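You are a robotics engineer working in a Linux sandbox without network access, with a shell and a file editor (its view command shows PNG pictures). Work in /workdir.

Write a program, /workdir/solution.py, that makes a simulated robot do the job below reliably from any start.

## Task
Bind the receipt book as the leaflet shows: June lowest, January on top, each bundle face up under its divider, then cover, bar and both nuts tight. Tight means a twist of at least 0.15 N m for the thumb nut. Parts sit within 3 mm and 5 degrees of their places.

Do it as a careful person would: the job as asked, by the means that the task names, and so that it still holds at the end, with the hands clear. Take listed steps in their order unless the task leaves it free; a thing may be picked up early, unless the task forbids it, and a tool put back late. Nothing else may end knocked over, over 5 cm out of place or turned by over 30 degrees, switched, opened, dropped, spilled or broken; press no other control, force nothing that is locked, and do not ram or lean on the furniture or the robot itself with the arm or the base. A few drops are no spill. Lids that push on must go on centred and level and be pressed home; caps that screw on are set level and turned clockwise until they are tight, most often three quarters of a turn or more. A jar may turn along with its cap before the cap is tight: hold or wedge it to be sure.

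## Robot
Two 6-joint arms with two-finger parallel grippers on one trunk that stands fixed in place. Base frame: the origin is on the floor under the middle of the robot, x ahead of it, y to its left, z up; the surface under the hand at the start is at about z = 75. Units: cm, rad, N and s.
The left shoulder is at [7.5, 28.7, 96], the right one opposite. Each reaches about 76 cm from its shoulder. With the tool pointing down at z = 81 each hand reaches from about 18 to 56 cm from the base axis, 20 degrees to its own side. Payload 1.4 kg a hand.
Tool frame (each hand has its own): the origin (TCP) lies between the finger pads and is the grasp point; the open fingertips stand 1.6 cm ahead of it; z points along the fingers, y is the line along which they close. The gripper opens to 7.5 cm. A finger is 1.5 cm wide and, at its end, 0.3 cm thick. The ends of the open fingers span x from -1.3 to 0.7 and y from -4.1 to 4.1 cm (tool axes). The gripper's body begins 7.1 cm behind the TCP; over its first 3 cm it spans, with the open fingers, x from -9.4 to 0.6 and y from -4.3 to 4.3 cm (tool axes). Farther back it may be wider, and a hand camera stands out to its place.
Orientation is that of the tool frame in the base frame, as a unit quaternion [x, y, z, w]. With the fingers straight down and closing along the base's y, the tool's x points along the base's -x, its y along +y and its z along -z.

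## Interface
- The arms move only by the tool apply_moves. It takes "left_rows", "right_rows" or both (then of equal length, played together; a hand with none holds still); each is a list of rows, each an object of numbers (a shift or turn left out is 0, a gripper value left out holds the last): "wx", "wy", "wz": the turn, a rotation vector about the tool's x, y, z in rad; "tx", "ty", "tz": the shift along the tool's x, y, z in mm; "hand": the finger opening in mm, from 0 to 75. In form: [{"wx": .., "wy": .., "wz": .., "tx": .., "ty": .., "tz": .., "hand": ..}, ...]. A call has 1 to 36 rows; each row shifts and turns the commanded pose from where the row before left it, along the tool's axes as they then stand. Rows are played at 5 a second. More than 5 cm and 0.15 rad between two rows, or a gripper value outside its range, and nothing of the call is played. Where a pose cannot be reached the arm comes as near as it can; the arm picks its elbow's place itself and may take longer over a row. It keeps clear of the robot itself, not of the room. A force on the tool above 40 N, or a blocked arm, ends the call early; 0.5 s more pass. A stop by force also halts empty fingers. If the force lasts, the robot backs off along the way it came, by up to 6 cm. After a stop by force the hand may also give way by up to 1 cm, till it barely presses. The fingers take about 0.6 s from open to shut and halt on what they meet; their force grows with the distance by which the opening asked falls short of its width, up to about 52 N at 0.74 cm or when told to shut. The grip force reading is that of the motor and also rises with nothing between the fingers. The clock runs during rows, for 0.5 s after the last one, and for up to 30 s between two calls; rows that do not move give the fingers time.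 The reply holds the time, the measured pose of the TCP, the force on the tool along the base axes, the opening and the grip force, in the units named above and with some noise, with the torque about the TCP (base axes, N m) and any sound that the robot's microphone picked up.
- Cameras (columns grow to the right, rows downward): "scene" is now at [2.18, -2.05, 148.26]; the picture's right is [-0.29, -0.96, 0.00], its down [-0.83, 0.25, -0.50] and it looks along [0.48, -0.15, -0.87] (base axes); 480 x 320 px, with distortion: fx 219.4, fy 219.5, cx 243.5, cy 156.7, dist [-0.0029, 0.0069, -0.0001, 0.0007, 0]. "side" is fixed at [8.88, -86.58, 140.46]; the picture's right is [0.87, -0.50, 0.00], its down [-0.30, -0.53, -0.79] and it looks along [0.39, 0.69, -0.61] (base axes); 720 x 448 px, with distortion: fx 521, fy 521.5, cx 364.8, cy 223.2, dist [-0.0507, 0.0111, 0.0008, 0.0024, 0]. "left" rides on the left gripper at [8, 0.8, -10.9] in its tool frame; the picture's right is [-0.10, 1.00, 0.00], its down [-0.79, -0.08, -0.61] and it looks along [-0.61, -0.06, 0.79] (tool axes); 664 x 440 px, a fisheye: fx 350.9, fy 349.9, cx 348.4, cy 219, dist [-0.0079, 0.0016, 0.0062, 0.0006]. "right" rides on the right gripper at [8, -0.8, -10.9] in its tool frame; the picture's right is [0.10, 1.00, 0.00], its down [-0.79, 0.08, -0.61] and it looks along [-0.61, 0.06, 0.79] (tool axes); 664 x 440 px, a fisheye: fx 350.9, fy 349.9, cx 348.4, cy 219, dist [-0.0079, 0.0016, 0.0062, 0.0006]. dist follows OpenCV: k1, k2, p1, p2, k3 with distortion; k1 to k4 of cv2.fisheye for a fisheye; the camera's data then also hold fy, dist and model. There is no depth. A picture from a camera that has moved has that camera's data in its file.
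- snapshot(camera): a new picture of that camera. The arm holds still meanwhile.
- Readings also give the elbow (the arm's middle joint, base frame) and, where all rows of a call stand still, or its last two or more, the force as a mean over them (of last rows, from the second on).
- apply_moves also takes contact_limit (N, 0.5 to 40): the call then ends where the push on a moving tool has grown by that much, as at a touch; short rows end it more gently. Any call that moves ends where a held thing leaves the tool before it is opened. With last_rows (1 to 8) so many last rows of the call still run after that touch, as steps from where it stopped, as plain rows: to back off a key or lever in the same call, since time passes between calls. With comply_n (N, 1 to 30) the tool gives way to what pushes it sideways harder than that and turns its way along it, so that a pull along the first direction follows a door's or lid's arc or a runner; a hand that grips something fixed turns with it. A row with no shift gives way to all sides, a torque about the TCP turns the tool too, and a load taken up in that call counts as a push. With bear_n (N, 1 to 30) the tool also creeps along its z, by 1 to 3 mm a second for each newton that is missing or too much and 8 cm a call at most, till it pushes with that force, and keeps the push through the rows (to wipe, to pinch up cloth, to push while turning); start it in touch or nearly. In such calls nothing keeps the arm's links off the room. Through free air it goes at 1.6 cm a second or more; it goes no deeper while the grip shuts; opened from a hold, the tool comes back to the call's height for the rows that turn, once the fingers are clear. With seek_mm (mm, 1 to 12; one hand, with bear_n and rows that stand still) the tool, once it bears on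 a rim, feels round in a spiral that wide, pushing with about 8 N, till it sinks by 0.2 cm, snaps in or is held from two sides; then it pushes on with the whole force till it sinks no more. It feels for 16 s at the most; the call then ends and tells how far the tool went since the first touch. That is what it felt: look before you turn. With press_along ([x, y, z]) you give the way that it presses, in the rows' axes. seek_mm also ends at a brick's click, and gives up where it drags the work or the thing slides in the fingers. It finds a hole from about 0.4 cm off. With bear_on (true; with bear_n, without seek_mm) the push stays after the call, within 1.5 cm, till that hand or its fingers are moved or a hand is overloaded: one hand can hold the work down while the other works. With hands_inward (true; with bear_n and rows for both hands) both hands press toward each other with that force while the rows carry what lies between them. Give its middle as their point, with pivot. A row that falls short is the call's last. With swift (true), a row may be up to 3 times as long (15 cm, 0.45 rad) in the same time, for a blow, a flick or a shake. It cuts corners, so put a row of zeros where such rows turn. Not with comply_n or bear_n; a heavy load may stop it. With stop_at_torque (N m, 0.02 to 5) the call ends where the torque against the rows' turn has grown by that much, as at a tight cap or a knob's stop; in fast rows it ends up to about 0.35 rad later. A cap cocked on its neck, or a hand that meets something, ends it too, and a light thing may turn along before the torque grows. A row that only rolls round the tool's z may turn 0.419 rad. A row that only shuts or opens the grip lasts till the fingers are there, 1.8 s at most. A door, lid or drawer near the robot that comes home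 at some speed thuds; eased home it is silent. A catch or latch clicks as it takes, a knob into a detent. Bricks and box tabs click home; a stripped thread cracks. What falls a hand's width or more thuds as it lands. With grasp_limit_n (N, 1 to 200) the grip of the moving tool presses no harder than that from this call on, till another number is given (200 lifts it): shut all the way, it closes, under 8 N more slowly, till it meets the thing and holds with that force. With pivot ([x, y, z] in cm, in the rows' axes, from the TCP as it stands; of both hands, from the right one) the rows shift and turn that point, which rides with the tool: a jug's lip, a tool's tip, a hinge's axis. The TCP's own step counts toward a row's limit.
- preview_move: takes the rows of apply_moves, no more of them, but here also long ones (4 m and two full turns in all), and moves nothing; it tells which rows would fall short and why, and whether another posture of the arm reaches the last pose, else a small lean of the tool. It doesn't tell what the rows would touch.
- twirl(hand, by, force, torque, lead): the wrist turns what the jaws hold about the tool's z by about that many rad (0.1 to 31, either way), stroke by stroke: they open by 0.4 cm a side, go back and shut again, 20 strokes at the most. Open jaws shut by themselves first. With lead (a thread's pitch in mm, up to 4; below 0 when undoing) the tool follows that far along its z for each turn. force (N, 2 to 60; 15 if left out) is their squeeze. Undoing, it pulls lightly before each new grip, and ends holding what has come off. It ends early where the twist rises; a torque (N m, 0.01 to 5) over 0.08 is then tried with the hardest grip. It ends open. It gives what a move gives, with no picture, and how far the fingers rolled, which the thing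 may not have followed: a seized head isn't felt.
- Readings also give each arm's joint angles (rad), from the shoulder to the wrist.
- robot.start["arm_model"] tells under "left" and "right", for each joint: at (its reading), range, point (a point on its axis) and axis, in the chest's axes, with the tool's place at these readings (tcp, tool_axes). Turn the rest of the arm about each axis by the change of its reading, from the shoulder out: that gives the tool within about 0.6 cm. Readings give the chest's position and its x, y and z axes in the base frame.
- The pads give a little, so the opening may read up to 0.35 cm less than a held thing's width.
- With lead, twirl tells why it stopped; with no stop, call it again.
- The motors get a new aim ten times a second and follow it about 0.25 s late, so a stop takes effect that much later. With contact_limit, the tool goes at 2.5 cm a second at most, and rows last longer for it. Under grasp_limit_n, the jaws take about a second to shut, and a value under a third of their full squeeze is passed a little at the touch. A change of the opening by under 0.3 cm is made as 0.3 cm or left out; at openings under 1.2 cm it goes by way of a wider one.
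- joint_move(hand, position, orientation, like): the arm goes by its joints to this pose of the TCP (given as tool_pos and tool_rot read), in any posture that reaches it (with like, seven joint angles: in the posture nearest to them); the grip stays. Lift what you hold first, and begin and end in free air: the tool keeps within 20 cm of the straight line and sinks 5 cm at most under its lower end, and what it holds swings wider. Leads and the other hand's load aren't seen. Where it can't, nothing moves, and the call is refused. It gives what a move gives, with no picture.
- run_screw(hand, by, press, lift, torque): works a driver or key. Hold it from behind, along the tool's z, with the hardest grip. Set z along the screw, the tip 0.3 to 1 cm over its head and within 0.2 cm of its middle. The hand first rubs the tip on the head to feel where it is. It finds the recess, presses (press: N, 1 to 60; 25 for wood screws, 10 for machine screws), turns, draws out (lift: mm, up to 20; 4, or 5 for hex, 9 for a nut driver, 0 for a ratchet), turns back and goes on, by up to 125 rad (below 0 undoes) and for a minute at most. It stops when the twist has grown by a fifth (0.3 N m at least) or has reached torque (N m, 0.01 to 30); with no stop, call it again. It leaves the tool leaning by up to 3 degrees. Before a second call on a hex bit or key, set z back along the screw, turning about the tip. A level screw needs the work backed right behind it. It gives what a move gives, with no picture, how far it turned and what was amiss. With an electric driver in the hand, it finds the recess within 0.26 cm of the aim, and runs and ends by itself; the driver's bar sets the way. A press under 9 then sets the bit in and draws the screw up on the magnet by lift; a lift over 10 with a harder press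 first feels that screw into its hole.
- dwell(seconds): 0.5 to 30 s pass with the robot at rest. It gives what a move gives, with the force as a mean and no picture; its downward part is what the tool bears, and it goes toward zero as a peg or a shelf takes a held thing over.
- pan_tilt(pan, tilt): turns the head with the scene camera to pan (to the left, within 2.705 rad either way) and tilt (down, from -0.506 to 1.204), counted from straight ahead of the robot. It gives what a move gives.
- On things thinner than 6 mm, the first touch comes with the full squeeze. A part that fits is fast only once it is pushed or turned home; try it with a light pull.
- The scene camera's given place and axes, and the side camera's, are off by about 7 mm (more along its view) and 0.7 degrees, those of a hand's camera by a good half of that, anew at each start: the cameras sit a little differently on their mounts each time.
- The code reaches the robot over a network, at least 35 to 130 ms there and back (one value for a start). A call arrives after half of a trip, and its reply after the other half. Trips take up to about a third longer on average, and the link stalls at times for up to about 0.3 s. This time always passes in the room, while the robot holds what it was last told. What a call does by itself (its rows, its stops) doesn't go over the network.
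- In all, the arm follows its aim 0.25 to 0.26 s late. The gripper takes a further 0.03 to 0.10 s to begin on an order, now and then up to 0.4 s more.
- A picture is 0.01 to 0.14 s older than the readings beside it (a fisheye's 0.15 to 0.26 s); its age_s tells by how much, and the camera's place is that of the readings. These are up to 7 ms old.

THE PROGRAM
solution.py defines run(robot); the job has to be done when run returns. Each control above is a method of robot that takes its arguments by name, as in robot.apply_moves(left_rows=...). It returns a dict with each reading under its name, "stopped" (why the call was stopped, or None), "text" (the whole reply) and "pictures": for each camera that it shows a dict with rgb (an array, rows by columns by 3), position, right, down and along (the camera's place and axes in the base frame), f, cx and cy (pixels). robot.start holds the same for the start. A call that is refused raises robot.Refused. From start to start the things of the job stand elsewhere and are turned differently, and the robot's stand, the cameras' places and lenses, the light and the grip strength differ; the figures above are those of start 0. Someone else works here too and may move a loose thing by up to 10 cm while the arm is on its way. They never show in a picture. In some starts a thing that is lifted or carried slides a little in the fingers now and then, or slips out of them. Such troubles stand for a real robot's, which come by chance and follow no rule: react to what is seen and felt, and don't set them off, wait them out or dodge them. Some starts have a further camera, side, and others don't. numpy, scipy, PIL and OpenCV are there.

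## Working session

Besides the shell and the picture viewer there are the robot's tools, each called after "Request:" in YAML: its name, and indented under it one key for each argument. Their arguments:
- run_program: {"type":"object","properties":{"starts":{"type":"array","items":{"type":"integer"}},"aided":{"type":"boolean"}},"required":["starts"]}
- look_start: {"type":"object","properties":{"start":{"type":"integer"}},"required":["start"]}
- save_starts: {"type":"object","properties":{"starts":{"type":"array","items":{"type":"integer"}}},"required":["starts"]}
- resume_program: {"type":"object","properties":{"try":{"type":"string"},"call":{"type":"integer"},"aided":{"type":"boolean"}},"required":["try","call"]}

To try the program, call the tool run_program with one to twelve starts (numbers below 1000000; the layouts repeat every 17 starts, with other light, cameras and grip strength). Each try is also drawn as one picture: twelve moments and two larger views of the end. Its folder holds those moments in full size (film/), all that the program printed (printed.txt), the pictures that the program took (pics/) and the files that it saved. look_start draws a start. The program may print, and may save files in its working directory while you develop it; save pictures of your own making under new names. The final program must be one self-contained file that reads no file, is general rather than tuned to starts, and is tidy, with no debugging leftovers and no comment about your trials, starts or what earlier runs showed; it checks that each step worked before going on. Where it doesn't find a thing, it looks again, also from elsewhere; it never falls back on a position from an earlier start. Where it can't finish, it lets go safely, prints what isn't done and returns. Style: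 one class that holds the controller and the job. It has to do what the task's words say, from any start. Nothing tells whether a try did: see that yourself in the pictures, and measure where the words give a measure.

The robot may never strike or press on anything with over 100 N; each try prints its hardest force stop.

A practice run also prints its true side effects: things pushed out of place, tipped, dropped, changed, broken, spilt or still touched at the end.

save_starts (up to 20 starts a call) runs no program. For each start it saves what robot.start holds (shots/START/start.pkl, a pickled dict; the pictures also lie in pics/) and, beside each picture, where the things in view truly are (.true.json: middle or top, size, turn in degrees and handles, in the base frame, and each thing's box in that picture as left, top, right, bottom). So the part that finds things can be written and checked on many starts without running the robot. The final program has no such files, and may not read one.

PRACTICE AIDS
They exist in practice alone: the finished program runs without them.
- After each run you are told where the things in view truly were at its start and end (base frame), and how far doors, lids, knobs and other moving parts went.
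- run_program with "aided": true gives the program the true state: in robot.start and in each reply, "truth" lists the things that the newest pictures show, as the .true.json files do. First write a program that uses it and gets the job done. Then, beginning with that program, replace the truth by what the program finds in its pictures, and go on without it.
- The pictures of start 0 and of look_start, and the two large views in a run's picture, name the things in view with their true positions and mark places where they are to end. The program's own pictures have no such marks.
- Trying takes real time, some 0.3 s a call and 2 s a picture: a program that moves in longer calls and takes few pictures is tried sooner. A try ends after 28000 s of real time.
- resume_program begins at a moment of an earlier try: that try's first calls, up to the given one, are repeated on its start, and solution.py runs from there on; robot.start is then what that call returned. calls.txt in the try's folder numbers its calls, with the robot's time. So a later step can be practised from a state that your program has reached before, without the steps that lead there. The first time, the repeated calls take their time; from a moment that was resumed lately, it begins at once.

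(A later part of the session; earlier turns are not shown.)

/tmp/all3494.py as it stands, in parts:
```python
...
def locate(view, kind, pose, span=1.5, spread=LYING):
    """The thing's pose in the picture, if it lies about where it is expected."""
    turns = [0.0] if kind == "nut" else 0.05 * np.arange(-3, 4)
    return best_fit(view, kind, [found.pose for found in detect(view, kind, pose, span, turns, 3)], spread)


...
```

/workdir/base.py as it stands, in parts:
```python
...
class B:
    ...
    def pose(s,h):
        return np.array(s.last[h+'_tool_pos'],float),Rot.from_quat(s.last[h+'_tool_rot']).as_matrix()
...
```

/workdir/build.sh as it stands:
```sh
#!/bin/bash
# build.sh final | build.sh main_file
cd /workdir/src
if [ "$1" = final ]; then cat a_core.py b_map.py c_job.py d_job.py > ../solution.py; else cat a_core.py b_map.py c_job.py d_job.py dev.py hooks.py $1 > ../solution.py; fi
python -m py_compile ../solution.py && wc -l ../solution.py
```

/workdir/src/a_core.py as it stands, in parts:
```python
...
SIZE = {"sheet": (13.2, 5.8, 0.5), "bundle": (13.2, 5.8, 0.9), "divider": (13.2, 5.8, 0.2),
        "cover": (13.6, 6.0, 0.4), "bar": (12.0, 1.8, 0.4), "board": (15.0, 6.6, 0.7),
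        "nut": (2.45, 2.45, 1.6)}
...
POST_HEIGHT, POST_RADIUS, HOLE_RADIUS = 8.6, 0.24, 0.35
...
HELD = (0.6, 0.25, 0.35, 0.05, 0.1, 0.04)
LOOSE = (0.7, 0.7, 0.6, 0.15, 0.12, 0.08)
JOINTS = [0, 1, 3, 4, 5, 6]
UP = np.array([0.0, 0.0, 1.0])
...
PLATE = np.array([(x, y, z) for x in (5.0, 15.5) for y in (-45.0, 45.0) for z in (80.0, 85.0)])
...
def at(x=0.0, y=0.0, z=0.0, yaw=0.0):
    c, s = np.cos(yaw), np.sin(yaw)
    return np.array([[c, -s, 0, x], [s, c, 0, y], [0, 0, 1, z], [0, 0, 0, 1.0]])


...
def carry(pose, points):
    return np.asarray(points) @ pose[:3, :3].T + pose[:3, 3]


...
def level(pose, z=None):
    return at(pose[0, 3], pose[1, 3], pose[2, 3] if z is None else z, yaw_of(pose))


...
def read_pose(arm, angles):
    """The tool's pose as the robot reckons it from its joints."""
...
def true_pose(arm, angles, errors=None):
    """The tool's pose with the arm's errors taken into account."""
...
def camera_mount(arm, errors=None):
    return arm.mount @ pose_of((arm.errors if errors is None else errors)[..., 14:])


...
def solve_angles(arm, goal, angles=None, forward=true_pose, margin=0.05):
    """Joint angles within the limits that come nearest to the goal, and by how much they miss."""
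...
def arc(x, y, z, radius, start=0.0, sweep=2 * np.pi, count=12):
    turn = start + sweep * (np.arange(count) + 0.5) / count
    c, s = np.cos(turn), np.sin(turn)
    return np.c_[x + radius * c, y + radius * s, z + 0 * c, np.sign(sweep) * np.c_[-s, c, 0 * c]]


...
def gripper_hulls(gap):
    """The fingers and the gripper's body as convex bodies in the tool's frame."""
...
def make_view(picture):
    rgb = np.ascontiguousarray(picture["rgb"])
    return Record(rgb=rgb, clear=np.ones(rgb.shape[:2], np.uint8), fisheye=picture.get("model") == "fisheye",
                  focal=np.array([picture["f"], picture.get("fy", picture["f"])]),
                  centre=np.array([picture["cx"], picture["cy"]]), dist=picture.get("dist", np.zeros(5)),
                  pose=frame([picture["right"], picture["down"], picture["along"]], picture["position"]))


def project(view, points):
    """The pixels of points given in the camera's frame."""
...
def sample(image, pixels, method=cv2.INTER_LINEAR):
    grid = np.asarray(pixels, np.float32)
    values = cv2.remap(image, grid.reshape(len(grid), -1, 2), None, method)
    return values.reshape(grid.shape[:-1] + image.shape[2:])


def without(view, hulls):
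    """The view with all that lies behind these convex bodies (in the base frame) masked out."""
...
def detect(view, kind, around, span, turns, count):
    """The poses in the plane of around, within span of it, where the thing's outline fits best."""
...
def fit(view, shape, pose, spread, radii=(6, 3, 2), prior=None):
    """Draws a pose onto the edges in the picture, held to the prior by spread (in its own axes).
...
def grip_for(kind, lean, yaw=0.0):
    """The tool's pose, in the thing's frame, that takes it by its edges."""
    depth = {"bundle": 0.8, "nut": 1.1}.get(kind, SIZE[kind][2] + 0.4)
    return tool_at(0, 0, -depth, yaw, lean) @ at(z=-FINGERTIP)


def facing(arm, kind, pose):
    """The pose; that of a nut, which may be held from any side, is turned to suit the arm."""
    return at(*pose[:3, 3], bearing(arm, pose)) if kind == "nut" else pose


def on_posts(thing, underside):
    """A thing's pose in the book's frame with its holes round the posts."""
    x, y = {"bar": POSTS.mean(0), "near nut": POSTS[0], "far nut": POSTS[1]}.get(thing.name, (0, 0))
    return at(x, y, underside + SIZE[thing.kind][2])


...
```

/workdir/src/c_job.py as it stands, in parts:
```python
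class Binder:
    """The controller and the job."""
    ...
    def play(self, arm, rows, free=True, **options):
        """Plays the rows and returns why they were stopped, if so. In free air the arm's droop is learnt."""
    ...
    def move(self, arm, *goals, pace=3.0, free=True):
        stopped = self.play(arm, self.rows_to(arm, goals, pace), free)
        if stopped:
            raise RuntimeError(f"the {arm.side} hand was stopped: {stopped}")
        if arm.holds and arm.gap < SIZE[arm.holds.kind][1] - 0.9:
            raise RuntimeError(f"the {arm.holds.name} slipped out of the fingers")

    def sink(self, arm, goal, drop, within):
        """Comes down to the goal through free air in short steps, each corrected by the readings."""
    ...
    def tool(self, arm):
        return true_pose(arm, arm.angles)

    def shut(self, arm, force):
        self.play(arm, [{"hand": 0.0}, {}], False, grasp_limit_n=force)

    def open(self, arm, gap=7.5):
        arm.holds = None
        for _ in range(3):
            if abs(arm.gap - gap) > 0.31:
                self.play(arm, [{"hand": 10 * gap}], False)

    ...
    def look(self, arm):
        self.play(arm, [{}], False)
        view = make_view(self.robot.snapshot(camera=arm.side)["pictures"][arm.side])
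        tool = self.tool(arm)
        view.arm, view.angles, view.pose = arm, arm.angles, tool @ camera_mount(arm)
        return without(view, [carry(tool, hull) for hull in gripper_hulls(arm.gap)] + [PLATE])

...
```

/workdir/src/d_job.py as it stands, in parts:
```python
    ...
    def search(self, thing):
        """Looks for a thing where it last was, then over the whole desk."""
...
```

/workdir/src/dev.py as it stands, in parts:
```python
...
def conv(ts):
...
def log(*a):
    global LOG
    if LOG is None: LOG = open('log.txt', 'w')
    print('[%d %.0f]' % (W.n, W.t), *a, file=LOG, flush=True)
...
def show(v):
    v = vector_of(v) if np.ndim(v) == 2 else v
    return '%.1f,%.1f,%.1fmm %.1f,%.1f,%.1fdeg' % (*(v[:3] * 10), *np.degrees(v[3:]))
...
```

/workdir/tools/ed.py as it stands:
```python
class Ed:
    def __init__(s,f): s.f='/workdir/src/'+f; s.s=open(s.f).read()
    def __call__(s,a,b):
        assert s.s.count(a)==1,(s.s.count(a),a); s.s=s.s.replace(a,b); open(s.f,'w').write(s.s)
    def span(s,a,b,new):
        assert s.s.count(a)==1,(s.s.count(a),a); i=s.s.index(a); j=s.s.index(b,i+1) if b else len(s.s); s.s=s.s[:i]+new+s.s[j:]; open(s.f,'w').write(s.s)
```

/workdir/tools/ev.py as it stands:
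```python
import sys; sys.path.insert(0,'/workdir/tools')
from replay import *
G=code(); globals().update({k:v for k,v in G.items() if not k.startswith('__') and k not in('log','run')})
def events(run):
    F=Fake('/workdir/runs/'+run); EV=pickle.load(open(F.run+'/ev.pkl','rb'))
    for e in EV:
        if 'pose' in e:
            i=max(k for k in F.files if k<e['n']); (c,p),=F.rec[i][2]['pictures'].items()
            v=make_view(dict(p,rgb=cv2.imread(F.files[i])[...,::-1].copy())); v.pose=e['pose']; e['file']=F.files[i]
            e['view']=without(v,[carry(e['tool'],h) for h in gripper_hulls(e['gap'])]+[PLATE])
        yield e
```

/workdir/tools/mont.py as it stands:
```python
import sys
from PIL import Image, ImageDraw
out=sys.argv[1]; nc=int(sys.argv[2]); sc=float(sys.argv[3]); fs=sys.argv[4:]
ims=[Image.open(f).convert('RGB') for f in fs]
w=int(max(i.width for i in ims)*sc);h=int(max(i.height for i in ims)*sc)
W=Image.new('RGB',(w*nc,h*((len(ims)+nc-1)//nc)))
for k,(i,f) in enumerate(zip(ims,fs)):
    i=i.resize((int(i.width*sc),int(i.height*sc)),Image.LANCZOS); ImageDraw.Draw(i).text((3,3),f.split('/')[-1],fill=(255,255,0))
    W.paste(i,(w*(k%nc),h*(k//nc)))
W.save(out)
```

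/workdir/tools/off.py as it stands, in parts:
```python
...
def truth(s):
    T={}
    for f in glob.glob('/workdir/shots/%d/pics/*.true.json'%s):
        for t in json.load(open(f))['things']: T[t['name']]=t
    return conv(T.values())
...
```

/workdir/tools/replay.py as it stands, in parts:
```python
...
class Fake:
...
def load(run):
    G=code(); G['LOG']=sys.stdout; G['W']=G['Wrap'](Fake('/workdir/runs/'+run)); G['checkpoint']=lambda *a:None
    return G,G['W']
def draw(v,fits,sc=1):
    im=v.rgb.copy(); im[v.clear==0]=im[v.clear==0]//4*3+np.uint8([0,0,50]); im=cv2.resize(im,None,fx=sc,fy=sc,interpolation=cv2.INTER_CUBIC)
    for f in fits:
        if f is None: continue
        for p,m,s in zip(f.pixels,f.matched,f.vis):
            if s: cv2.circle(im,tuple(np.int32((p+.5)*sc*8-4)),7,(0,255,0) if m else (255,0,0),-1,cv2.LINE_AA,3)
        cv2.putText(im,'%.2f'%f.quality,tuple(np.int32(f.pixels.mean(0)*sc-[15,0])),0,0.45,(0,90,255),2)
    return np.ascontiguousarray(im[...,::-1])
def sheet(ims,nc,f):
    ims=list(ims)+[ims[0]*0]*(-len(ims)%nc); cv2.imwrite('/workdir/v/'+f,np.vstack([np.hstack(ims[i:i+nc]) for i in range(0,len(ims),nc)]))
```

```bash
cd /workdir; sed -n '5,200p' runs/012_start7/log.txt | grep -v "^\[[0-9 ]*\]    held" | sed -e 's/, /,/g' | cut -c1-215 | head -44; grep -c . runs/012_start7/log.txt; grep "held" runs/012_start7/log.txt | cut -c1-100 | head -9
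```

```text
[59 85]    searched far nut 268.9,353.2,781.3mm 0.0,0.0,-0.0deg
[59 85] == far nut left lean 12 
[62 89]    book left top q 0.86 w 0.70 posts q 0.82 w 0.70 top-in-book 0.9,0.0,-1.6mm -0.2,-1.0,-0.5deg | 362.4,-20.2,757.6mm -0.0,-0.0,0.2deg
[65 94]    inspect True 1.6,-0.1,-2.6mm 0.0,0.0,0.0deg
[72 105]    shut 2.37 15.3
[73 106] range -0.75 1.65
[86 123] down (0.4,0) est 4.6,-0.8,0.8mm true 5.5,1.0,1.0mm [([35.5,-2.0,79.7],-90.0,0),([40.6,-0.1,85.1],-52.0,2)] [-0.3  0.2  4.2] [0.02 0.01 0.  ] 2.37
[100 136] down (0.25,0) est 2.1,0.6,0.2mm true 1.5,2.0,1.0mm [([35.5,-2.0,79.7],-90.0,0),([40.2,0.0,85.1],-52.0,2)] [ 0.3 -1.7  3.9] [ 0.05 -0.01 -0.05] 2.37
[110 146] down (-0.25,0) est -1.9,-0.3,1.5mm true -1.5,2.0,1.0mm [([35.5,-2.0,79.7],-90.0,0),([39.9,0.0,85.1],-53.0,2)] [0.  0.  3.6] [ 0.04 -0.04  0.02] 2.37
[124 160] down (0,0.2) est 1.0,0.9,1.4mm true 2.5,3.0,1.0mm [([35.5,-2.0,79.7],-90.0,0),([40.3,0.1,85.1],-53.0,1)] [ 0.  -0.1  4.7] [ 0.04  0.02 -0.01] 2.37
[138 174] down (0,-0.2) est -0.4,-2.1,2.0mm true 1.5,1.0,1.0mm [([35.5,-2.0,79.7],-90.0,0),([40.2,-0.1,85.1],-54.0,1)] [-0.4 -0.2  5.3] [ 0.02 -0.02  0.02] 2.35
[148 184] down (0.12,0) est 0.9,-0.8,3.0mm true 2.5,3.0,1.0mm [([35.5,-2.0,79.7],-90.0,0),([40.3,0.1,85.1],-53.0,1)] [-0.2 -0.3  4.8] [0.06 0.03 0.01] 2.35
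[158 194] down (-0.12,0) est -0.8,0.6,2.3mm true 0.5,3.0,1.0mm [([35.5,-2.0,79.7],-90.0,0),([40.1,0.1,85.1],-53.0,1)] [ 0.4 -0.1  4.4] [ 0.05 -0.03  0.  ] 2.35
[176 212] down (0,0) est 0.2,-0.1,2.4mm true 1.5,3.0,1.0mm [([35.5,-2.0,79.7],-90.0,0),([40.2,0.1,85.1],-53.0,1)] [ 0.1 -2.1  5.1] [ 0.04 -0.01  0.01] 2.35
[179 218] stroke est 0.5,-1.9,2.0mm true 0.5,-6.0,1.0mm [([35.5,-2.0,79.7],-90.0,0),([40.1,-0.8,85.1],169.0,0)] [0.  0.6 3.9] [0.02 0.03 0.  ] 2.35
[183 225] open est 1.1,0.1,5.2mm true 3.5,-28.0,-85.0mm [([35.5,-2.0,79.7],-90.0,0),([40.4,-3.0,76.6],-150.0,180)] [-0.1  0.2  0.5] [-0.01 -0.01 -0.03] 3.95
[184 229]    shut 0.0 0.1
[187 235] stroke est 1.3,-1.4,-4.2mm true 3.5,-28.0,-85.0mm [([35.5,-2.0,79.7],-90.0,0),([40.4,-3.0,76.6],-150.0,180)] [-0.2  1.4  1. ] [-0.02 -0.03  0.03] 0.0
[191 242] open est 1.5,0.3,-3.7mm true 3.5,-28.0,-85.0mm [([35.5,-2.0,79.7],-90.0,0),([40.4,-3.0,76.6],-150.0,180)] [0.4 0.2 0.5] [0.01 0.01 0.02] 4.0
[192 245]    shut 0.0 0.0
[195 251] stroke est -0.6,-1.0,-4.5mm true 3.5,-28.0,-85.0mm [([35.5,-2.0,79.7],-90.0,0),([40.4,-3.0,76.6],-150.0,180)] [1.  0.2 2. ] [-0.01  0.01  0.  ] 0.0
[199 258] open est -0.2,0.3,-4.6mm true 3.5,-28.0,-85.0mm [([35.5,-2.0,79.7],-90.0,0),([40.4,-3.0,76.6],-150.0,180)] [-0.1  0.3 -0.8] [ 0.   -0.02 -0.02] 4.0
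[200 261]    shut 0.0 33.7
[203 268] stroke est -0.2,-0.5,-4.4mm true 3.5,-28.0,-85.0mm [([35.5,-2.0,79.7],-90.0,0),([40.4,-3.0,76.6],-150.0,180)] [-1.2  1.7  1.7] [ 0.02 -0.06  0.01] 0.0
[207 275] open est 0.2,0.2,-4.7mm true 3.5,-28.0,-85.0mm [([35.5,-2.0,79.7],-90.0,0),([40.4,-3.0,76.6],-150.0,180)] [-0.2  0.3 -0.3] [-0.03  0.02  0.  ] 4.0
[208 278]    shut 0.0 34.4
[211 284] stroke est 0.0,-0.2,-4.7mm true 3.5,-28.0,-85.0mm [([35.5,-2.0,79.7],-90.0,0),([40.4,-3.0,76.6],-150.0,180)] [-0.6  0.8  0.9] [-0.01 -0.02 -0.01] 0.0
[215 291] open est -0.5,0.1,-6.1mm true 3.5,-28.0,-85.0mm [([35.5,-2.0,79.7],-90.0,0),([40.4,-3.0,76.6],-150.0,180)] [ 0.1 -0.3 -0.7] [ 0.   -0.04 -0.01] 4.0
[216 295]    shut 0.38 23.1
[219 301] stroke est -0.7,-0.5,-8.7mm true 3.5,-28.0,-85.0mm [([35.5,-1.9,79.7],-90.0,0),([40.4,-2.9,76.6],-150.0,180)] [-0.1  0.6  0.5] [-0.01  0.02  0.  ] 0.42
[223 308] open est -0.1,0.1,-9.9mm true 3.5,-28.0,-85.0mm [([35.5,-1.9,79.7],-90.0,0),([40.4,-2.9,76.6],-150.0,180)] [-0.9  0.  -0.4] [0.01 0.   0.01] 4.02
[224 311]    shut 0.42 21.0
[227 317] stroke est -0.1,0.7,-11.9mm true 2.7,-28.2,-85.0mm [([35.6,-1.9,79.7],-91.0,0),([40.4,-3.0,76.6],-152.0,180)] [ 1.1 -0.9 -0.7] [0.01 0.   0.02] 0.43
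[231 324] open est -0.7,0.5,-13.2mm true 2.7,-27.2,-85.0mm [([35.6,-1.9,79.7],-91.0,0),([40.4,-2.9,76.6],-152.0,180)] [-0.5  0.3  0.3] [-0.02  0.    0.01] 4.03
[232 328]    shut 0.43 12.6
48
[76 111]    held 3.6,-0.0,-0.1mm 0.3,-0.6,-0.0deg gap 2.37 q 0.85 w 0.58
[79 116]    held 3.5,0.0,-0.0mm 0.1,-2.8,-0.0deg gap 2.37 q 0.86 w 0.75
[89 125]    held 4.5,-0.1,-0.6mm -0.4,-2.6,-0.0deg gap 2.37 q 0.89 w 0.88
[103 139]    held 3.1,0.1,0.6mm -0.4,-1.8,-0.0deg gap 2.37 q 0.86 w 0.88
[113 149]    held 3.0,0.1,0.6mm -0.4,-1.7,-0.0deg gap 2.37 q 0.89 w 1.00
[127 163]    held 2.0,0.2,1.5mm -0.3,-1.1,-0.0deg gap 2.37 q 0.93 w 1.00
[141 177]    held 1.2,0.2,2.3mm -0.4,-0.4,-0.0deg gap 2.35 q 0.93 w 0.88
[151 187]    held 2.0,0.2,1.7mm -0.2,-0.9,-0.0deg gap 2.35 q 0.89 w 0.88
[161 197]    held 1.8,0.1,1.8mm 0.1,-0.9,-0.0deg gap 2.35 q 0.89 w 0.75
```

```bash
cd /workdir && cat > tools/u5.py <<'E'
from ev import *
ims=[]
E=[e for e in events('012_start7') if e['ev']=='held']
for e in (E[0],E[1],E[6]):
    v=e['view']; f=fit(v,'nut',e['tool']@inv(e['grip']),HELD); c=np.int32(f.pixels.mean(0))
    for fs in ([[],[f]] if e is E[0] else [[]]):
        im=draw(v,fs,4); ims.append(im[(c[1]-90)*4:(c[1]+40)*4,(c[0]-50)*4:(c[0]+50)*4])
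sheet(ims,4,'a.png')
E
rm -f v/a.png v/b.png; cd tools; python u5.py; cd ..; grep -n -B3 "TROUBLE" runs/012_start0/log.txt | cut -c1-150 | sed -n '1,5p;16,20p'; grep "TROUBLE" runs/012_start13/log.txt | cut -c1-70; python - <<'E'
import sys; sys.path.insert(0,'/workdir/tools')
from replay import *
import re,subprocess
fs=[]
for run,pick in (('012_start0',(0,3)),('012_start13',(1,3,4,10))):
    F=Fake('/workdir/runs/'+run); ns=[int(re.match(r'\[(\d+)',l).group(1)) for l in open(F.run+'/log.txt') if 'TROUBLE' in l]
    for p in pick: fs.append(F.files[max(k for k in F.files if k<ns[p])])
subprocess.run(['python','/workdir/tools/mont.py','/workdir/v/b.png','3','0.75']+fs)
E
```

```text
130-[572 665] == cover right lean 20 
131-[578 672]    inspect True 3.7,-0.9,-1.7mm 0.0,-0.1,0.1deg
132-[585 681]    shut 5.97 14.6
133:[589 687] TROUBLE the cover does not sit right in the fingers
--
158-[710 837] == bar right lean 12 
159-[713 842]    inspect True 0.7,-0.1,1.7mm 1.4,1.5,-0.3deg
160-[720 852]    shut 1.76 18.3
161:[724 858] TROUBLE the bar does not sit right in the fingers
--
[120 157] TROUBLE the right hand was stopped: stopped in row 10 (right
[206 258] TROUBLE the May divider does not sit right in the fingers
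[338 416] TROUBLE the right hand was stopped: stopped in row 13 (right
[552 663] TROUBLE the January divider does not sit right in the finger
[615 737] TROUBLE the cover does not sit right in the fingers
[645 777] TROUBLE the cover does not sit right in the fingers
[678 820] TROUBLE the cover does not sit right in the fingers
[712 863] TROUBLE the cover does not sit right in the fingers
[745 907] TROUBLE the cover does not sit right in the fingers
[819 998] TROUBLE the bar does not sit right in the fingers
[887 1078] TROUBLE the book is not as it was left
[922 1125] TROUBLE the book is not as it was left
[931 1131] TROUBLE the book is not as it was left
[940 1137] TROUBLE the book is not as it was left
[949 1143] TROUBLE the book is not as it was left
[958 1149] TROUBLE the book is not as it was left
[967 1155] TROUBLE the book is not as it was left
```

View /workdir/v/a.png

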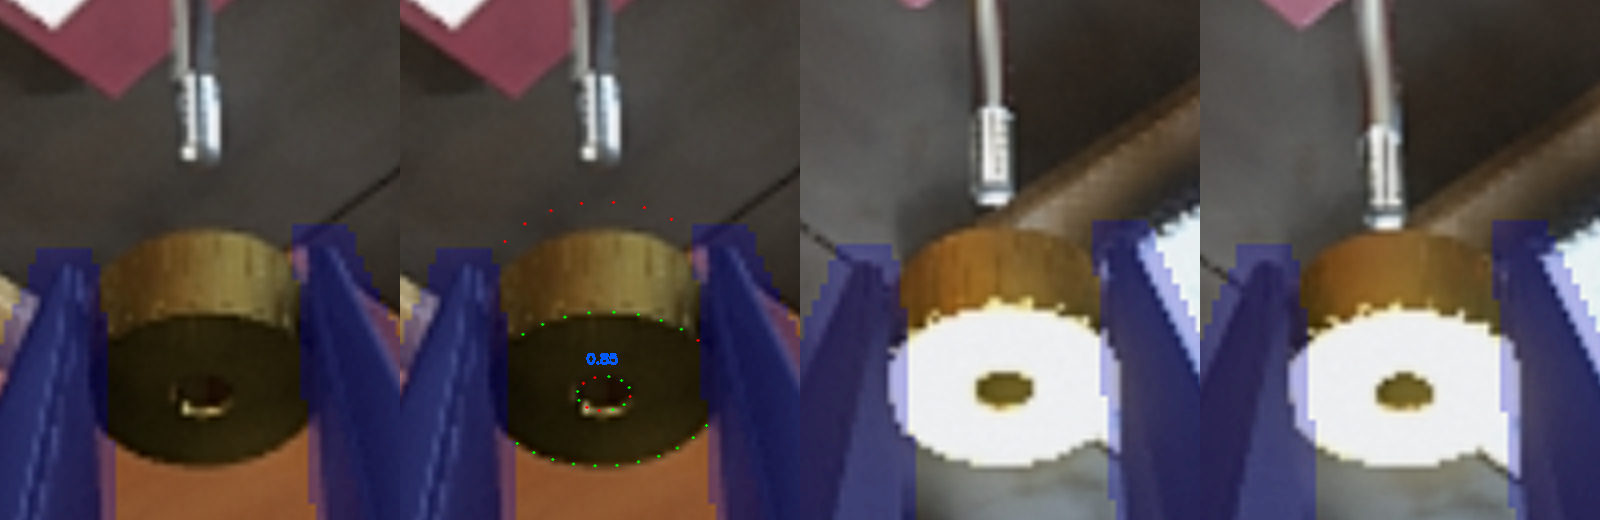

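View /workdir/v/b.png

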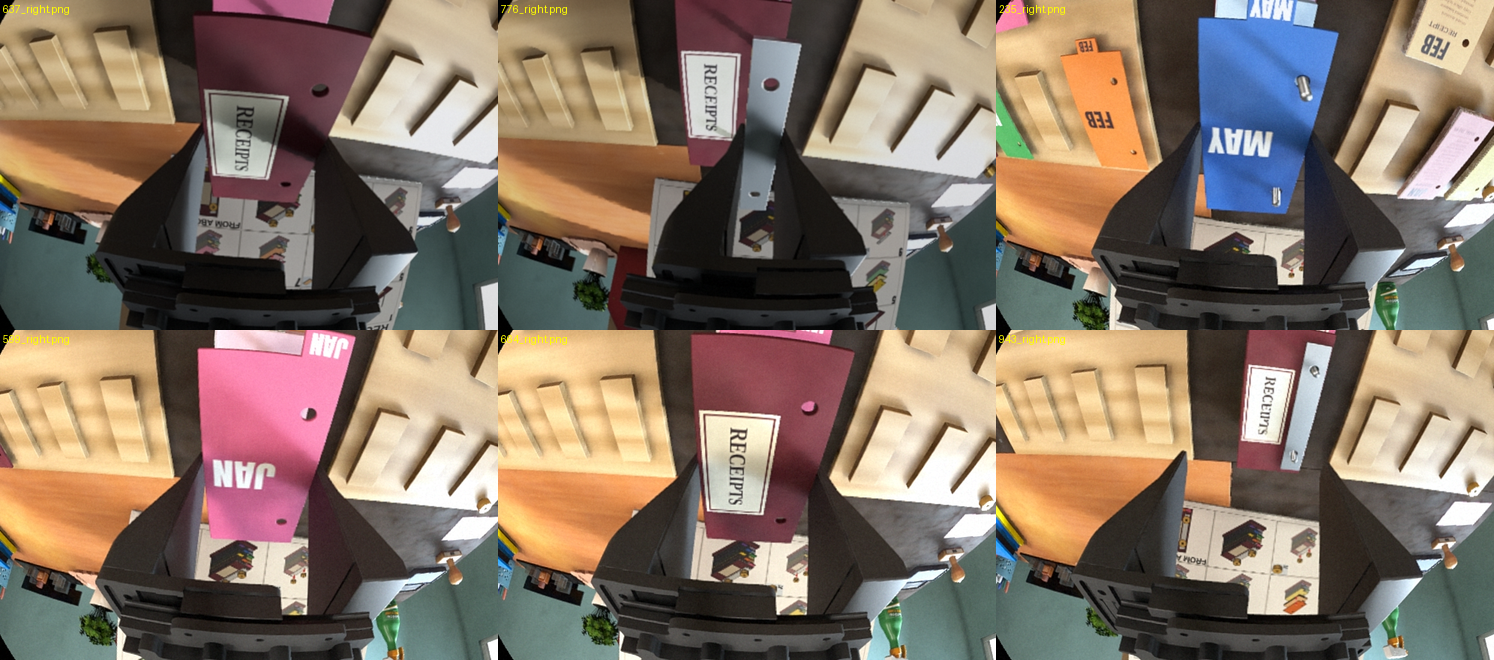

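```bash
cd /workdir && cat >> tools/ev.py <<'E'
import re
_F={}
def view_at(run,n):
    """view of the last snapshot at or before call n"""
    if run not in _F:
        F=Fake('/workdir/runs/'+run); _F[run]=F,pickle.load(open(sorted(glob.glob(F.run+'/state/*'))[-1],'rb'))
    F,st=_F[run]; i=max(k for k in F.files if k<n); (c,p),=F.rec[i][2]['pictures'].items(); arm=st['arms'][c=='right']; e=F.rec[i-1][2]
    a=np.array(e[c+'_joint angles'])[JOINTS]; P=read_pose(arm,a); P[:3,3]=e[c+'_tool_pos']; a=solve_angles(arm,P,a,read_pose,-.01)[0]
    v=make_view(dict(p,rgb=cv2.imread(F.files[i])[...,::-1].copy())); T=true_pose(arm,a); v.pose=T@camera_mount(arm); v.tool=T; v.arm=arm; v.angles=a; v.truth=conv(F.rec[i][2].get('truth',[])); v.gap=e[c+'_finger_gap']
    return without(v,[carry(T,h) for h in gripper_hulls(v.gap)]+[PLATE])
def lines(run,pat): return [(int(re.match(r'\[(\d+)',l).group(1)),l.strip()) for l in open('/workdir/runs/%s/log.txt'%run) if re.search(pat,l) and l[0]=='[']
E
cat > tools/u6.py <<'E'
from ev import *
ims=[]
for run,n,k,lean in (('012_start0',589,'cover',20),('012_start0',724,'bar',12),('012_start13',206,'divider',12),('012_start13',552,'divider',12),('012_start13',615,'cover',12),('012_start13',819,'bar',12)):
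    v=view_at(run,n); P=v.tool@inv(grip_for(k,np.radians(lean)))
    D=detect(v,k,P,2.0,.05*np.arange(-3,4),3); fs=[fit(v,k,d.pose,HELD) for d in D]
    print(k,[(round(d.score,2),show(inv(P)@d.pose).split()[0],'q%.2f s%.2f st%.1f'%(f.quality,f.seen,f.strain)) for d,f in zip(D,fs)])
    f=max([fit(v,k,P@at(x,0,z),LOOSE,(12,6,3,2)) for x in(-.3,0,.3) for z in (-.3,0,.3,.6)],key=lambda f:f.quality); print('   best',show(inv(P)@f.pose),'q%.2f'%f.quality,[(a,round(b,1),round(c,1)) for a,b,c in f.shares])
    ims.append(draw(v,[f],2)[:620,460:1040])
sheet(ims[:2]+ims[4:5],3,'a.png')
E
rm -f v/a.png; cd tools; python u6.py | sed 's/np.float64//g'
```

```text
cover [((0.51), '0.0,2.5,0.0mm', 'q0.48 s0.94 st0.4')]
   best -4.0,0.8,2.4mm -0.1,-0.3,-0.2deg q0.87 [('side', (1.0), (1.0)), ('side', (0.8), (0.5)), ('side', (1.0), (1.0)), ('side', (0.8), (0.7)), ('foot', (1.0), (1.0)), ('hole', (1.0), (1.0)), ('hole', (1.0), (0.7)), ('label', (0.9), (0.7))]
bar [((0.45), '3.3,-1.7,0.0mm', 'q0.32 s0.78 st0.3'), ((0.29), '8.3,-15.0,0.0mm', 'q0.34 s0.69 st0.2'), ((0.24), '-18.3,16.7,0.0mm', 'q0.28 s0.47 st1.0')]
   best 1.5,0.8,2.9mm -0.4,-0.8,0.2deg q0.94 [('side', (1.0), (1.0)), ('side', (0.3), (0.3)), ('side', (1.0), (1.0)), ('side', (0.5), (0.5)), ('foot', (1.0), (1.0)), ('hole', (1.0), (1.0)), ('hole', (1.0), (0.8))]
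divider [((0.38), '7.5,2.5,0.0mm', 'q0.39 s0.93 st1.0')]
   best 1.6,0.6,-0.6mm -0.0,-3.8,0.0deg q0.78 [('side', (1.0), (0.7)), ('side', (0.8), (0.8)), ('side', (1.0), (1.0)), ('side', (0.8), (0.8)), ('hole', (1.0), (0.7)), ('hole', (1.0), (0.4))]
divider [((0.42), '5.0,2.5,0.0mm', 'q0.64 s0.92 st1.4')]
   best -0.6,0.6,3.4mm -0.3,-0.8,0.1deg q0.85 [('side', (1.0), (0.6)), ('side', (0.7), (0.7)), ('side', (1.0), (0.9)), ('side', (0.7), (0.7)), ('hole', (1.0), (0.8)), ('hole', (1.0), (1.0))]
cover [((0.43), '0.0,0.0,-0.0mm', 'q0.54 s0.90 st0.9')]
   best -4.9,0.6,3.7mm -0.6,-0.2,0.2deg q0.89 [('side', (1.0), (1.0)), ('side', (0.7), (0.6)), ('side', (1.0), (1.0)), ('side', (0.7), (0.6)), ('hole', (1.0), (0.9)), ('hole', (1.0), (0.8)), ('label', (0.9), (0.6))]
bar [((0.45), '1.7,-1.7,0.0mm', 'q0.42 s0.81 st0.9'), ((0.28), '5.0,-15.0,0.0mm', 'q0.51 s0.54 st1.5'), ((0.25), '-20.0,20.0,0.0mm', 'q0.36 s0.38 st0.9')]
   best 1.2,0.7,3.2mm -0.6,-0.8,0.3deg q0.95 [('side', (1.0), (1.0)), ('side', (0.3), (0.3)), ('side', (1.0), (1.0)), ('side', (0.5), (0.4)), ('foot', (1.0), (0.0)), ('hole', (1.0), (1.0)), ('hole', (1.0), (0.9))]
```

View /workdir/v/a.png

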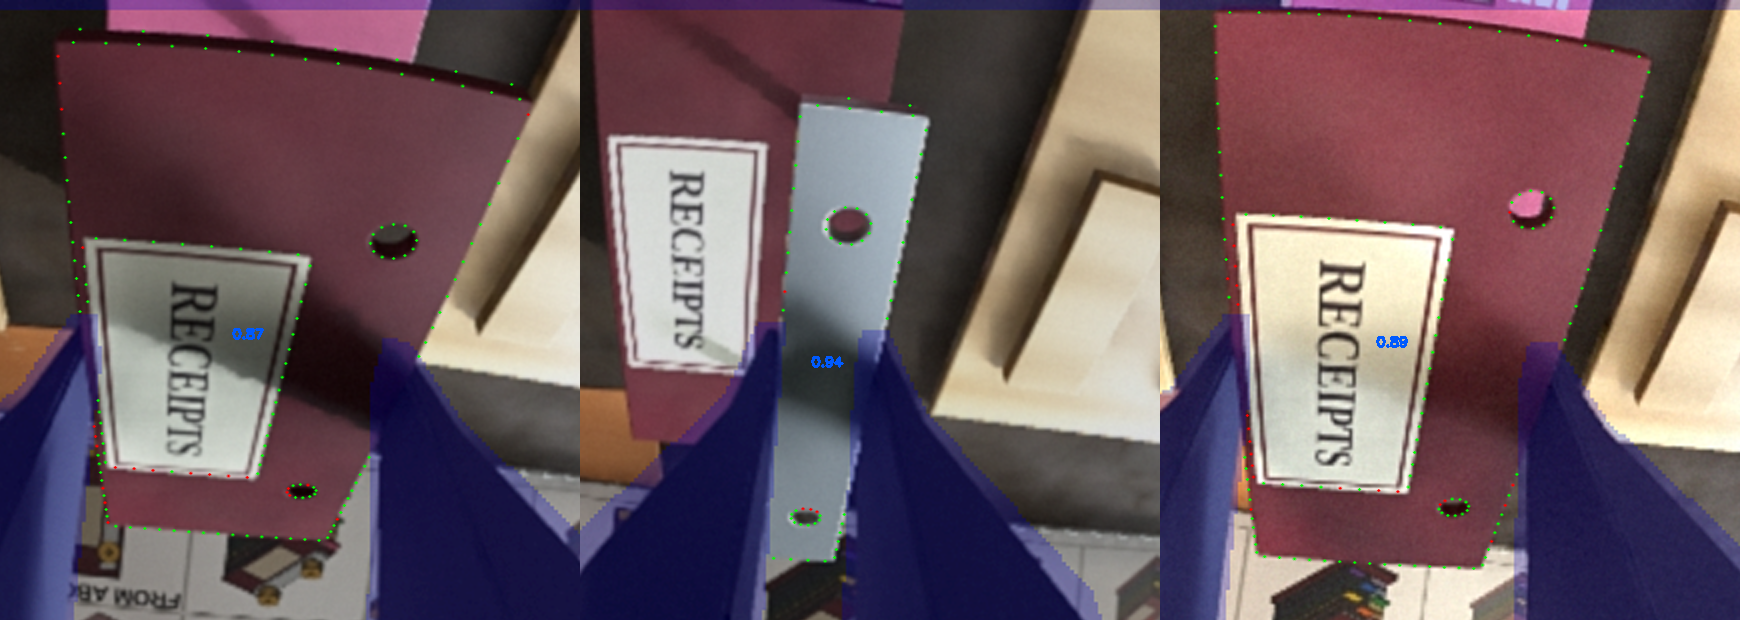

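```bash
cd /workdir
cat > tools/u7.py <<'E'
from ev import *
run='012_start7'; ims=[]
for n,z in [(65,77.4)]+[(n,85.92) for n,l in lines(run,'down \(|179 ')]:
    v=view_at(run,n)
    P=at(27.05,35.3,77.4) if n==65 else level(v.tool@inv(grip_for('nut',.21)),z)
    P=detect(v,'nut',P,1.5,[0],1)[0].pose; eye=carry(inv(P),v.pose[:3,3]); fa=np.arctan2(eye[1],eye[0])
    f=fit(v,[('side',arc(0,0,0,1.225,count=60)),('hole',arc(0,0,0,.275,0,-2*np.pi))],P,(1,1,1e-3,1e-4,1e-4,1e-4)); P=f.pose
    im=cv2.GaussianBlur(v.rgb.astype(np.float32),(0,0),.7)
    def scan(fn,vals):
        pr=[]
        for r in vals:
            px=project(v,carry(inv(v.pose)@P,fn(r)[:,:3])); pr.append(sample(im,px,cv2.INTER_CUBIC)*(sample(v.clear,project(v,carry(inv(v.pose)@P,fn(vals[-1])[:,:3])))>0)[:,None])
        g=norm(np.gradient(np.array(pr),axis=0),axis=2); g=(g/(g.max(0)+.5)).sum(1); return vals[g.argmax()]
    r=np.arange(1.05,1.4,.005)
    print(n,'near %.3f far %.3f sides %.3f %.3f'%tuple(scan(lambda q:arc(0,0,0,q,fa+a-w,2*w,20),r) for a,w in((0,.8),(np.pi,.8),(1.57,.5),(-1.57,.5))),
      'hole %.3f'%scan(lambda q:arc(0,0,0,q,count=24),np.arange(.15,.4,.005)),'head %.3f'%scan(lambda q:arc(0,0,-q,1.22,fa-.8,1.6,20),np.arange(.8,1.5,.01)), show(grip_for('nut',.2094)@inv(v.tool)@P).split()[0])
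    c=np.int32(f.pixels.mean(0)); ims.append(draw(v,[],4)[(c[1]-80)*4:(c[1]+30)*4,(c[0]-45)*4:(c[0]+45)*4])
v=view_at(run,183); c=np.int32(project(v,carry(inv(v.pose),[40.6,-3,76.6]))); print(c); ims=ims[:2]+[cv2.resize(cv2.getRectSubPix(v.rgb[...,::-1].copy(),(60,73),tuple(map(float,c))),(360,440),interpolation=cv2.INTER_CUBIC)]
sheet(ims,3,'a.png')
E
rm -f v/a.png; cd tools; python u7.py 2>&1 | grep -v Warn
```

```text
  for n,z in [(65,77.4)]+[(n,85.92) for n,l in lines(run,'down \(|179 ')]:
65 near 1.270 far 1.250 sides 1.245 1.235 hole 0.300 head 1.230 -6.9,0.4,-58.5mm
86 near 1.215 far 1.230 sides 1.050 1.050 hole 0.280 head 1.220 5.2,-0.1,-1.1mm
100 near 1.225 far 1.210 sides 1.050 1.050 hole 0.295 head 1.230 5.2,-0.1,-1.2mm
110 near 1.235 far 1.235 sides 1.050 1.050 hole 0.295 head 1.230 5.4,-0.2,-1.3mm
124 near 1.235 far 1.245 sides 1.050 1.050 hole 0.300 head 1.210 5.1,-0.1,-1.1mm
138 near 1.250 far 1.245 sides 1.050 1.050 hole 0.295 head 1.220 5.0,-0.2,-0.9mm
148 near 1.250 far 1.265 sides 1.050 1.050 hole 0.300 head 1.230 5.2,-0.2,-1.1mm
158 near 1.265 far 1.245 sides 1.050 1.050 hole 0.290 head 1.220 5.1,-0.2,-1.0mm
176 near 1.240 far 1.250 sides 1.050 1.050 hole 0.300 head 1.240 5.3,-0.3,-1.0mm
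179 near 1.220 far 1.235 sides 1.050 1.050 hole 0.265 head 1.200 4.7,0.1,-0.6mm
[316  72]
```

View /workdir/v/a.png

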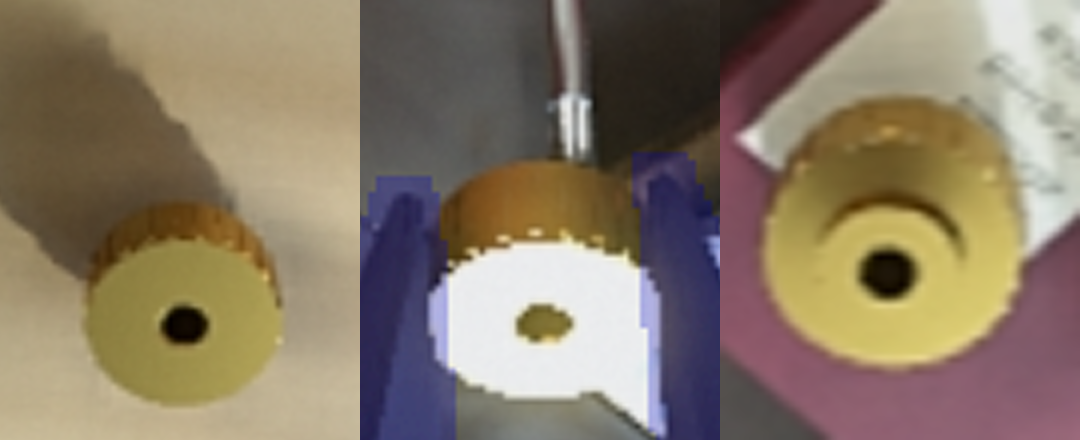

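```bash
cd /workdir && python - <<'E'
import sys; sys.path.insert(0,'tools')
from ed import Ed
a=Ed('a_core.py')
a('"nut": (2.45, 2.45, 1.6)','"nut": (2.48, 2.48, 1.6)')
a("radius, height, facing = SIZE[kind][0] / 2, SIZE[kind][2], np.arctan2(eye[1], eye[0])","radius, front = SIZE[kind][0] / 2, np.arctan2(eye[1], eye[0])")
a("radius, facing + (k + 0.5)","radius, front + (k + 0.5)")
a("arc(0, 0, 0, 0.275, 0,","arc(0, 0, 0, 0.295, 0,")
a("arc(0, 0, -height, radius, facing - 1.1, 2.2, 8)","arc(0, 0, -1.22, radius - 0.02, front - 1.1, 2.2, 8)")
e=Ed('dev.py')
e("def run(robot):","""def resumed(W, f):
    b = Binder.__new__(Binder); vars(b).update(pickle.load(open(f, 'rb'))); b.robot = W; return b
def run(robot):""")
E
ls runs/012_start7/state; cat > src/m_nut.py <<'E'
def main(W):
    s = resumed(W, '/workdir/runs/012_start7/state/0077_hover.pkl'); arm = s.arms[0]
    t, book = arm.holds, s.things['board'].pose; lo, hi = -.75, 1.65; arm.grip = grip_for('nut', .2094)
    tip = book @ on_posts(t, POST_HEIGHT)
    def over(h, turn=hi, x=0, y=0): return facing(arm, 'nut', at(x, y, h) @ tip) @ at(yaw=turn) @ arm.grip
    def height(): return (s.tool(arm) @ inv(arm.grip) - tip)[2, 3]
    def tell(tag, touch=None):
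        v = s.look(arm)
        if touch is not None:
            P = s.tool(arm) @ inv(arm.grip); P[2, 3] -= touch * height()
            f = locate(v, 'nut', P, 1.0, (.5, .5, .01, .001, .001, .001)); arm.grip = inv(f.pose) @ s.tool(arm); log('  grip', show(s.g0 @ inv(arm.grip)), f.quality)
        est = inv(tip) @ s.tool(arm) @ inv(arm.grip)
        raw = [(q['centre'][:2] if 'board' in q['name'] else '', q['yaw'], q['tilt']) for q in W.rec[-1][2].get('truth', []) if 'nut' in q['name'] or 'board' in q['name']]
        log(tag, 'est', show(est).split()[0], 'true', show(inv(W.truth['board'] @ on_posts(t, POST_HEIGHT)) @ W.truth['nut']).split()[0], raw, arm.force, arm.torque, arm.gap)
    def down(x=0, y=0):
        s.move(arm, over(1.3), pace=.5, free=False); s.sink(arm, over(.35, hi, x, y), .9, .06); s.move(arm, over(-.8, hi, x, y), pace=.2, free=False)
    tell('hover', 0); down(.25); tell('down off', 1)
    down(); tell('A direct')
    down(.15); tell('B before')
    s.move(arm, *[over(-.8, hi, .15 + a / 50 * np.cos(a), a / 50 * np.sin(a)) for a in np.arange(0, 19, .5)], pace=.12, free=False); tell('B spiral')
    down(0, .25); tell('C before')
    along = s.tool(arm)[:3, :3].T @ -UP
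    s.play(arm, [{}] * 10, False, bear_n=10, seek_mm=5, press_along=along.tolist()); log(W.last['text'][-400:]); tell('C seek')
    if height() > -.1: return
    arm.command, arm.aim, arm.trim = read_pose(arm, arm.angles), arm.angles, 0 * arm.trim
    for k in range(4):
        h = height()
        s.move(arm, *[over(h - .6, a) for a in np.linspace(hi, lo, 12)], free=False); tell('stroke')
        h = height(); s.move(arm, over(h, lo), free=False)
        s.open(arm, 4.0); s.move(arm, *[over(h, a) for a in np.linspace(lo, hi, 12)]); tell('open')
        s.shut(arm, 10)
        if arm.gap < 2: return
E
./build.sh m_nut.py; sed -n '76,80p' runs/012_start7/calls.txt | cut -c1-100
```

```text
0056_far_nut.pkl
0056_survey.pkl
0077_hover.pkl
1179 ../solution.py
76 110.8 s snapshot
77 114.7 s apply_moves
78 115.5 s apply_moves
79 115.5 s snapshot
80 116.6 s apply_moves
```

Request:
resume_program:
  try: "012_start7"
  call: 77
  aided: true

```text
start 7: the program ran to its end; ended at 255 s after 88 calls; force stops 0; side effects: book nut0 is still touched; picture: runs/013_start7/film.png
truly, at the start (base frame, cm): posted back board middle [35.5, -2.0, 79.7], turned -90.0 degrees; purple receipt bundle middle [23.6, 18.7, 77.1], turned -90.0 degrees; purple divider middle [39.6, -23.3, 76.8], turned -90.0 degrees; blue receipt bundle middle [39.9, 10.2, 77.1], turned -90.0 degrees; blue divider middle [23.2, -14.9, 76.8], turned -90.0 degrees; green receipt bundle middle [23.6, 27.1, 77.1], turned -90.0 degrees; green divider middle [39.6, -31.7, 76.8], turned -90.0 degrees; yellow receipt bundle middle [40.0, 27.0, 77.1], turned -90.0 degrees; yellow divider middle [23.2, -31.7, 76.8], turned -90.0 degrees; orange receipt bundle middle [23.5, 10.3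, 77.1], turned -90.0 degrees; orange divider middle [39.6, -14.9, 76.8], turned -90.0 degrees; pink receipt bundle middle [40.0, 18.6, 77.1], turned -90.0 degrees; pink divider middle [23.2, -23.3, 76.8], turned -90.0 degrees; book cover middle [40.2, -40.1, 76.9], turned -90.0 degrees; press bar middle [23.8, -40.1, 76.9], turned -90.0 degrees; thumb nut middle [26.9, 35.5, 76.6], turned -90.0 degrees
truly, at the end (base frame, cm): posted back board middle [35.7, -1.3, 79.7], turned -96.0 degrees; purple receipt bundle middle [23.6, 18.7, 77.1], turned -90.0 degrees; purple divider middle [39.6, -23.3, 76.8], turned -90.0 degrees; blue receipt bundle middle [39.9, 10.2, 77.1], turned -90.0 degrees; blue divider middle [23.2, -14.9, 76.8], turned -90.0 degrees; green receipt bundle middle [23.6, 27.1, 77.1], turned -90.0 degrees; green divider middle [39.6, -31.7, 76.8], turned -90.0 degrees; yellow receipt bundle middle [40.0, 27.0, 77.1], turned -90.0 degrees; yellow divider middle [23.2, -31.7, 76.8], turned -90.0 degrees; orange receipt bundle middle [23.5, 10.3, 77.1], turned -90.0 degrees; orange divider middle [39.6, -14.9, 76.8], turned -90.0 degrees; pink receipt bundle middle [40.0, 18.6, 77.1], turned -90.0 degrees; pink divider middle [23.2, -23.3, 76.8], turned -90.0 degrees; book cover middle [40.2, -40.1, 76.9], turned -90.0 degrees; press bar middle [23.8, -40.1, 76.9], turned -90.0 degrees; thumb nut middle [40.3, 0.1, 84.1], turned 101.0 degrees
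```

```bash
cd /workdir && d=$(ls -d runs/* | tail -1); echo $d; sed -e 's/, /,/g' $d/log.txt | cut -c1-230
```

```text
runs/013_start7
[2 116]   grip 3.5,0.1,0.0mm 0.0,-0.0,-0.0deg 0.8571428571428571
[2 116] hover est -1.1,-0.4,15.5mm true -0.5,1.0,15.0mm [([35.5,-2.0],-90.0,0),('',-51.0,1)] [ 0.2 -0.1 -0.4] [ 0.01 -0.01 -0.04] 2.37
[10 124]   grip 5.0,-0.1,-1.0mm 0.0,-0.0,-0.0deg 0.8571428571428571
[10 124] down off est 4.2,0.4,0.0mm true 3.5,1.0,1.0mm [([35.5,-2.0],-90.0,0),('',-52.0,1)] [1.2 0.3 3.6] [ 0.03 -0.01  0.  ] 2.37
[18 132] A direct est -0.0,-0.5,-5.9mm true -0.5,-0.0,-6.0mm [([35.5,-2.0],-90.0,0),('',-52.0,0)] [ 0.5  0.5 -0.1] [-0.03  0.03  0.  ] 2.37
[30 144] B before est 0.1,-0.5,-8.1mm true -0.5,-0.0,-8.0mm [([35.5,-2.0],-90.0,0),('',-53.0,0)] [-0.1  0.7 -0.9] [-0.07 -0.01 -0.01] 2.35
[33 152] B spiral est 2.0,-0.5,-7.4mm true 0.2,-0.2,-7.0mm [([35.6,-1.9],-91.0,1),('',-53.0,1)] [-2.3  0.5 -0.6] [-0.05 -0.03 -0.02] 2.35
[49 169] C before est 1.2,1.4,-1.4mm true -2.0,-2.5,0.0mm [([35.8,-1.4],-92.0,3),('',-54.0,3)] [0.8 0.  0.4] [-0.03  0.06  0.01] 2.35
[50 187]   ! apply_moves None [('the left tool went since the first touch',[0.02,0.35,-0.36])]
[50 187] ap: 7.5
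right_grasp_force: 0.0
right_joint angles: [-0.164,-0.066,0.0,2.077,1.112,1.59,-0.145]
right_elbow: [6.19,-30.0,122.3]
left joints allow a turn about the tool's z of: [3.665,-0.349]
the left tool went since the first touch: [0.02,0.35,-0.36]
chest position: [-0.01,-0.0,96.01]
chest axes: [[1.0,0.0,0.0001],[0.0,1.0,0.0],[-0.0001,0.0,1.0]]
head pan,tilt: [-0.002,1.171]
[52 188] C seek est 7.7,3.6,-12.7mm true -0.4,2.8,-7.0mm [([36.0,-1.5],-96.0,3),('',-56.0,3)] [-1.3 -0.7  6.9] [ 0.16 -0.02 -0.01] 2.35
[55 194] stroke est 4.9,-0.9,-15.3mm true -0.2,0.8,-9.0mm [([36.0,-1.7],-96.0,0),('',168.0,0)] [-0.1  0.7  8.7] [-0.12  0.11  0.02] 2.35
[60 202] open est -2.0,2.3,-34.2mm true -0.2,0.8,-9.0mm [([36.0,-1.7],-96.0,0),('',168.0,0)] [0.  0.2 0.1] [-0.02 -0.03 -0.02] 3.95
[61 205]    shut 2.27 10.7
[64 211] stroke est 2.1,7.7,-38.4mm true -0.7,0.2,-9.0mm [([35.8,-1.3],-94.0,0),('',25.0,0)] [-1.1  1.9  6. ] [-0.06 -0.06  0.02] 2.22
[69 219] open est -2.0,3.5,-46.9mm true -0.7,0.2,-9.0mm [([35.8,-1.3],-94.0,0),('',25.0,0)] [-1.1  0.7 -0.4] [ 0.02 -0.01  0.02] 4.03
[70 222]    shut 2.14 12.2
[73 228] stroke est 0.6,9.7,-49.9mm true -0.4,0.4,-9.0mm [([35.7,-1.2],-93.0,0),('',-118.0,0)] [-0.2  1.3  3.4] [-0.05 -0.07  0.03] 2.11
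[78 236] open est -1.0,1.8,-52.5mm true -0.4,0.4,-9.0mm [([35.7,-1.2],-93.0,0),('',-118.0,0)] [-0.5  0.2  0.7] [ 0.02  0.01 -0.04] 4.02
[79 238]    shut 2.06 13.9
[82 244] stroke est 1.0,8.2,-55.1mm true -0.9,-0.0,-10.0mm [([35.7,-1.2],-95.0,0),('',103.0,0)] [-1.3  1.3  2.3] [-0.06 -0.08  0.04] 2.05
[87 252] open est 0.3,0.1,-56.5mm true -1.1,-0.3,-10.0mm [([35.8,-1.4],-96.0,0),('',102.0,0)] [-0.6  0.3 -0.7] [-0.01 -0.03 -0.02] 3.95
[88 255]    shut 2.05 11.4
```

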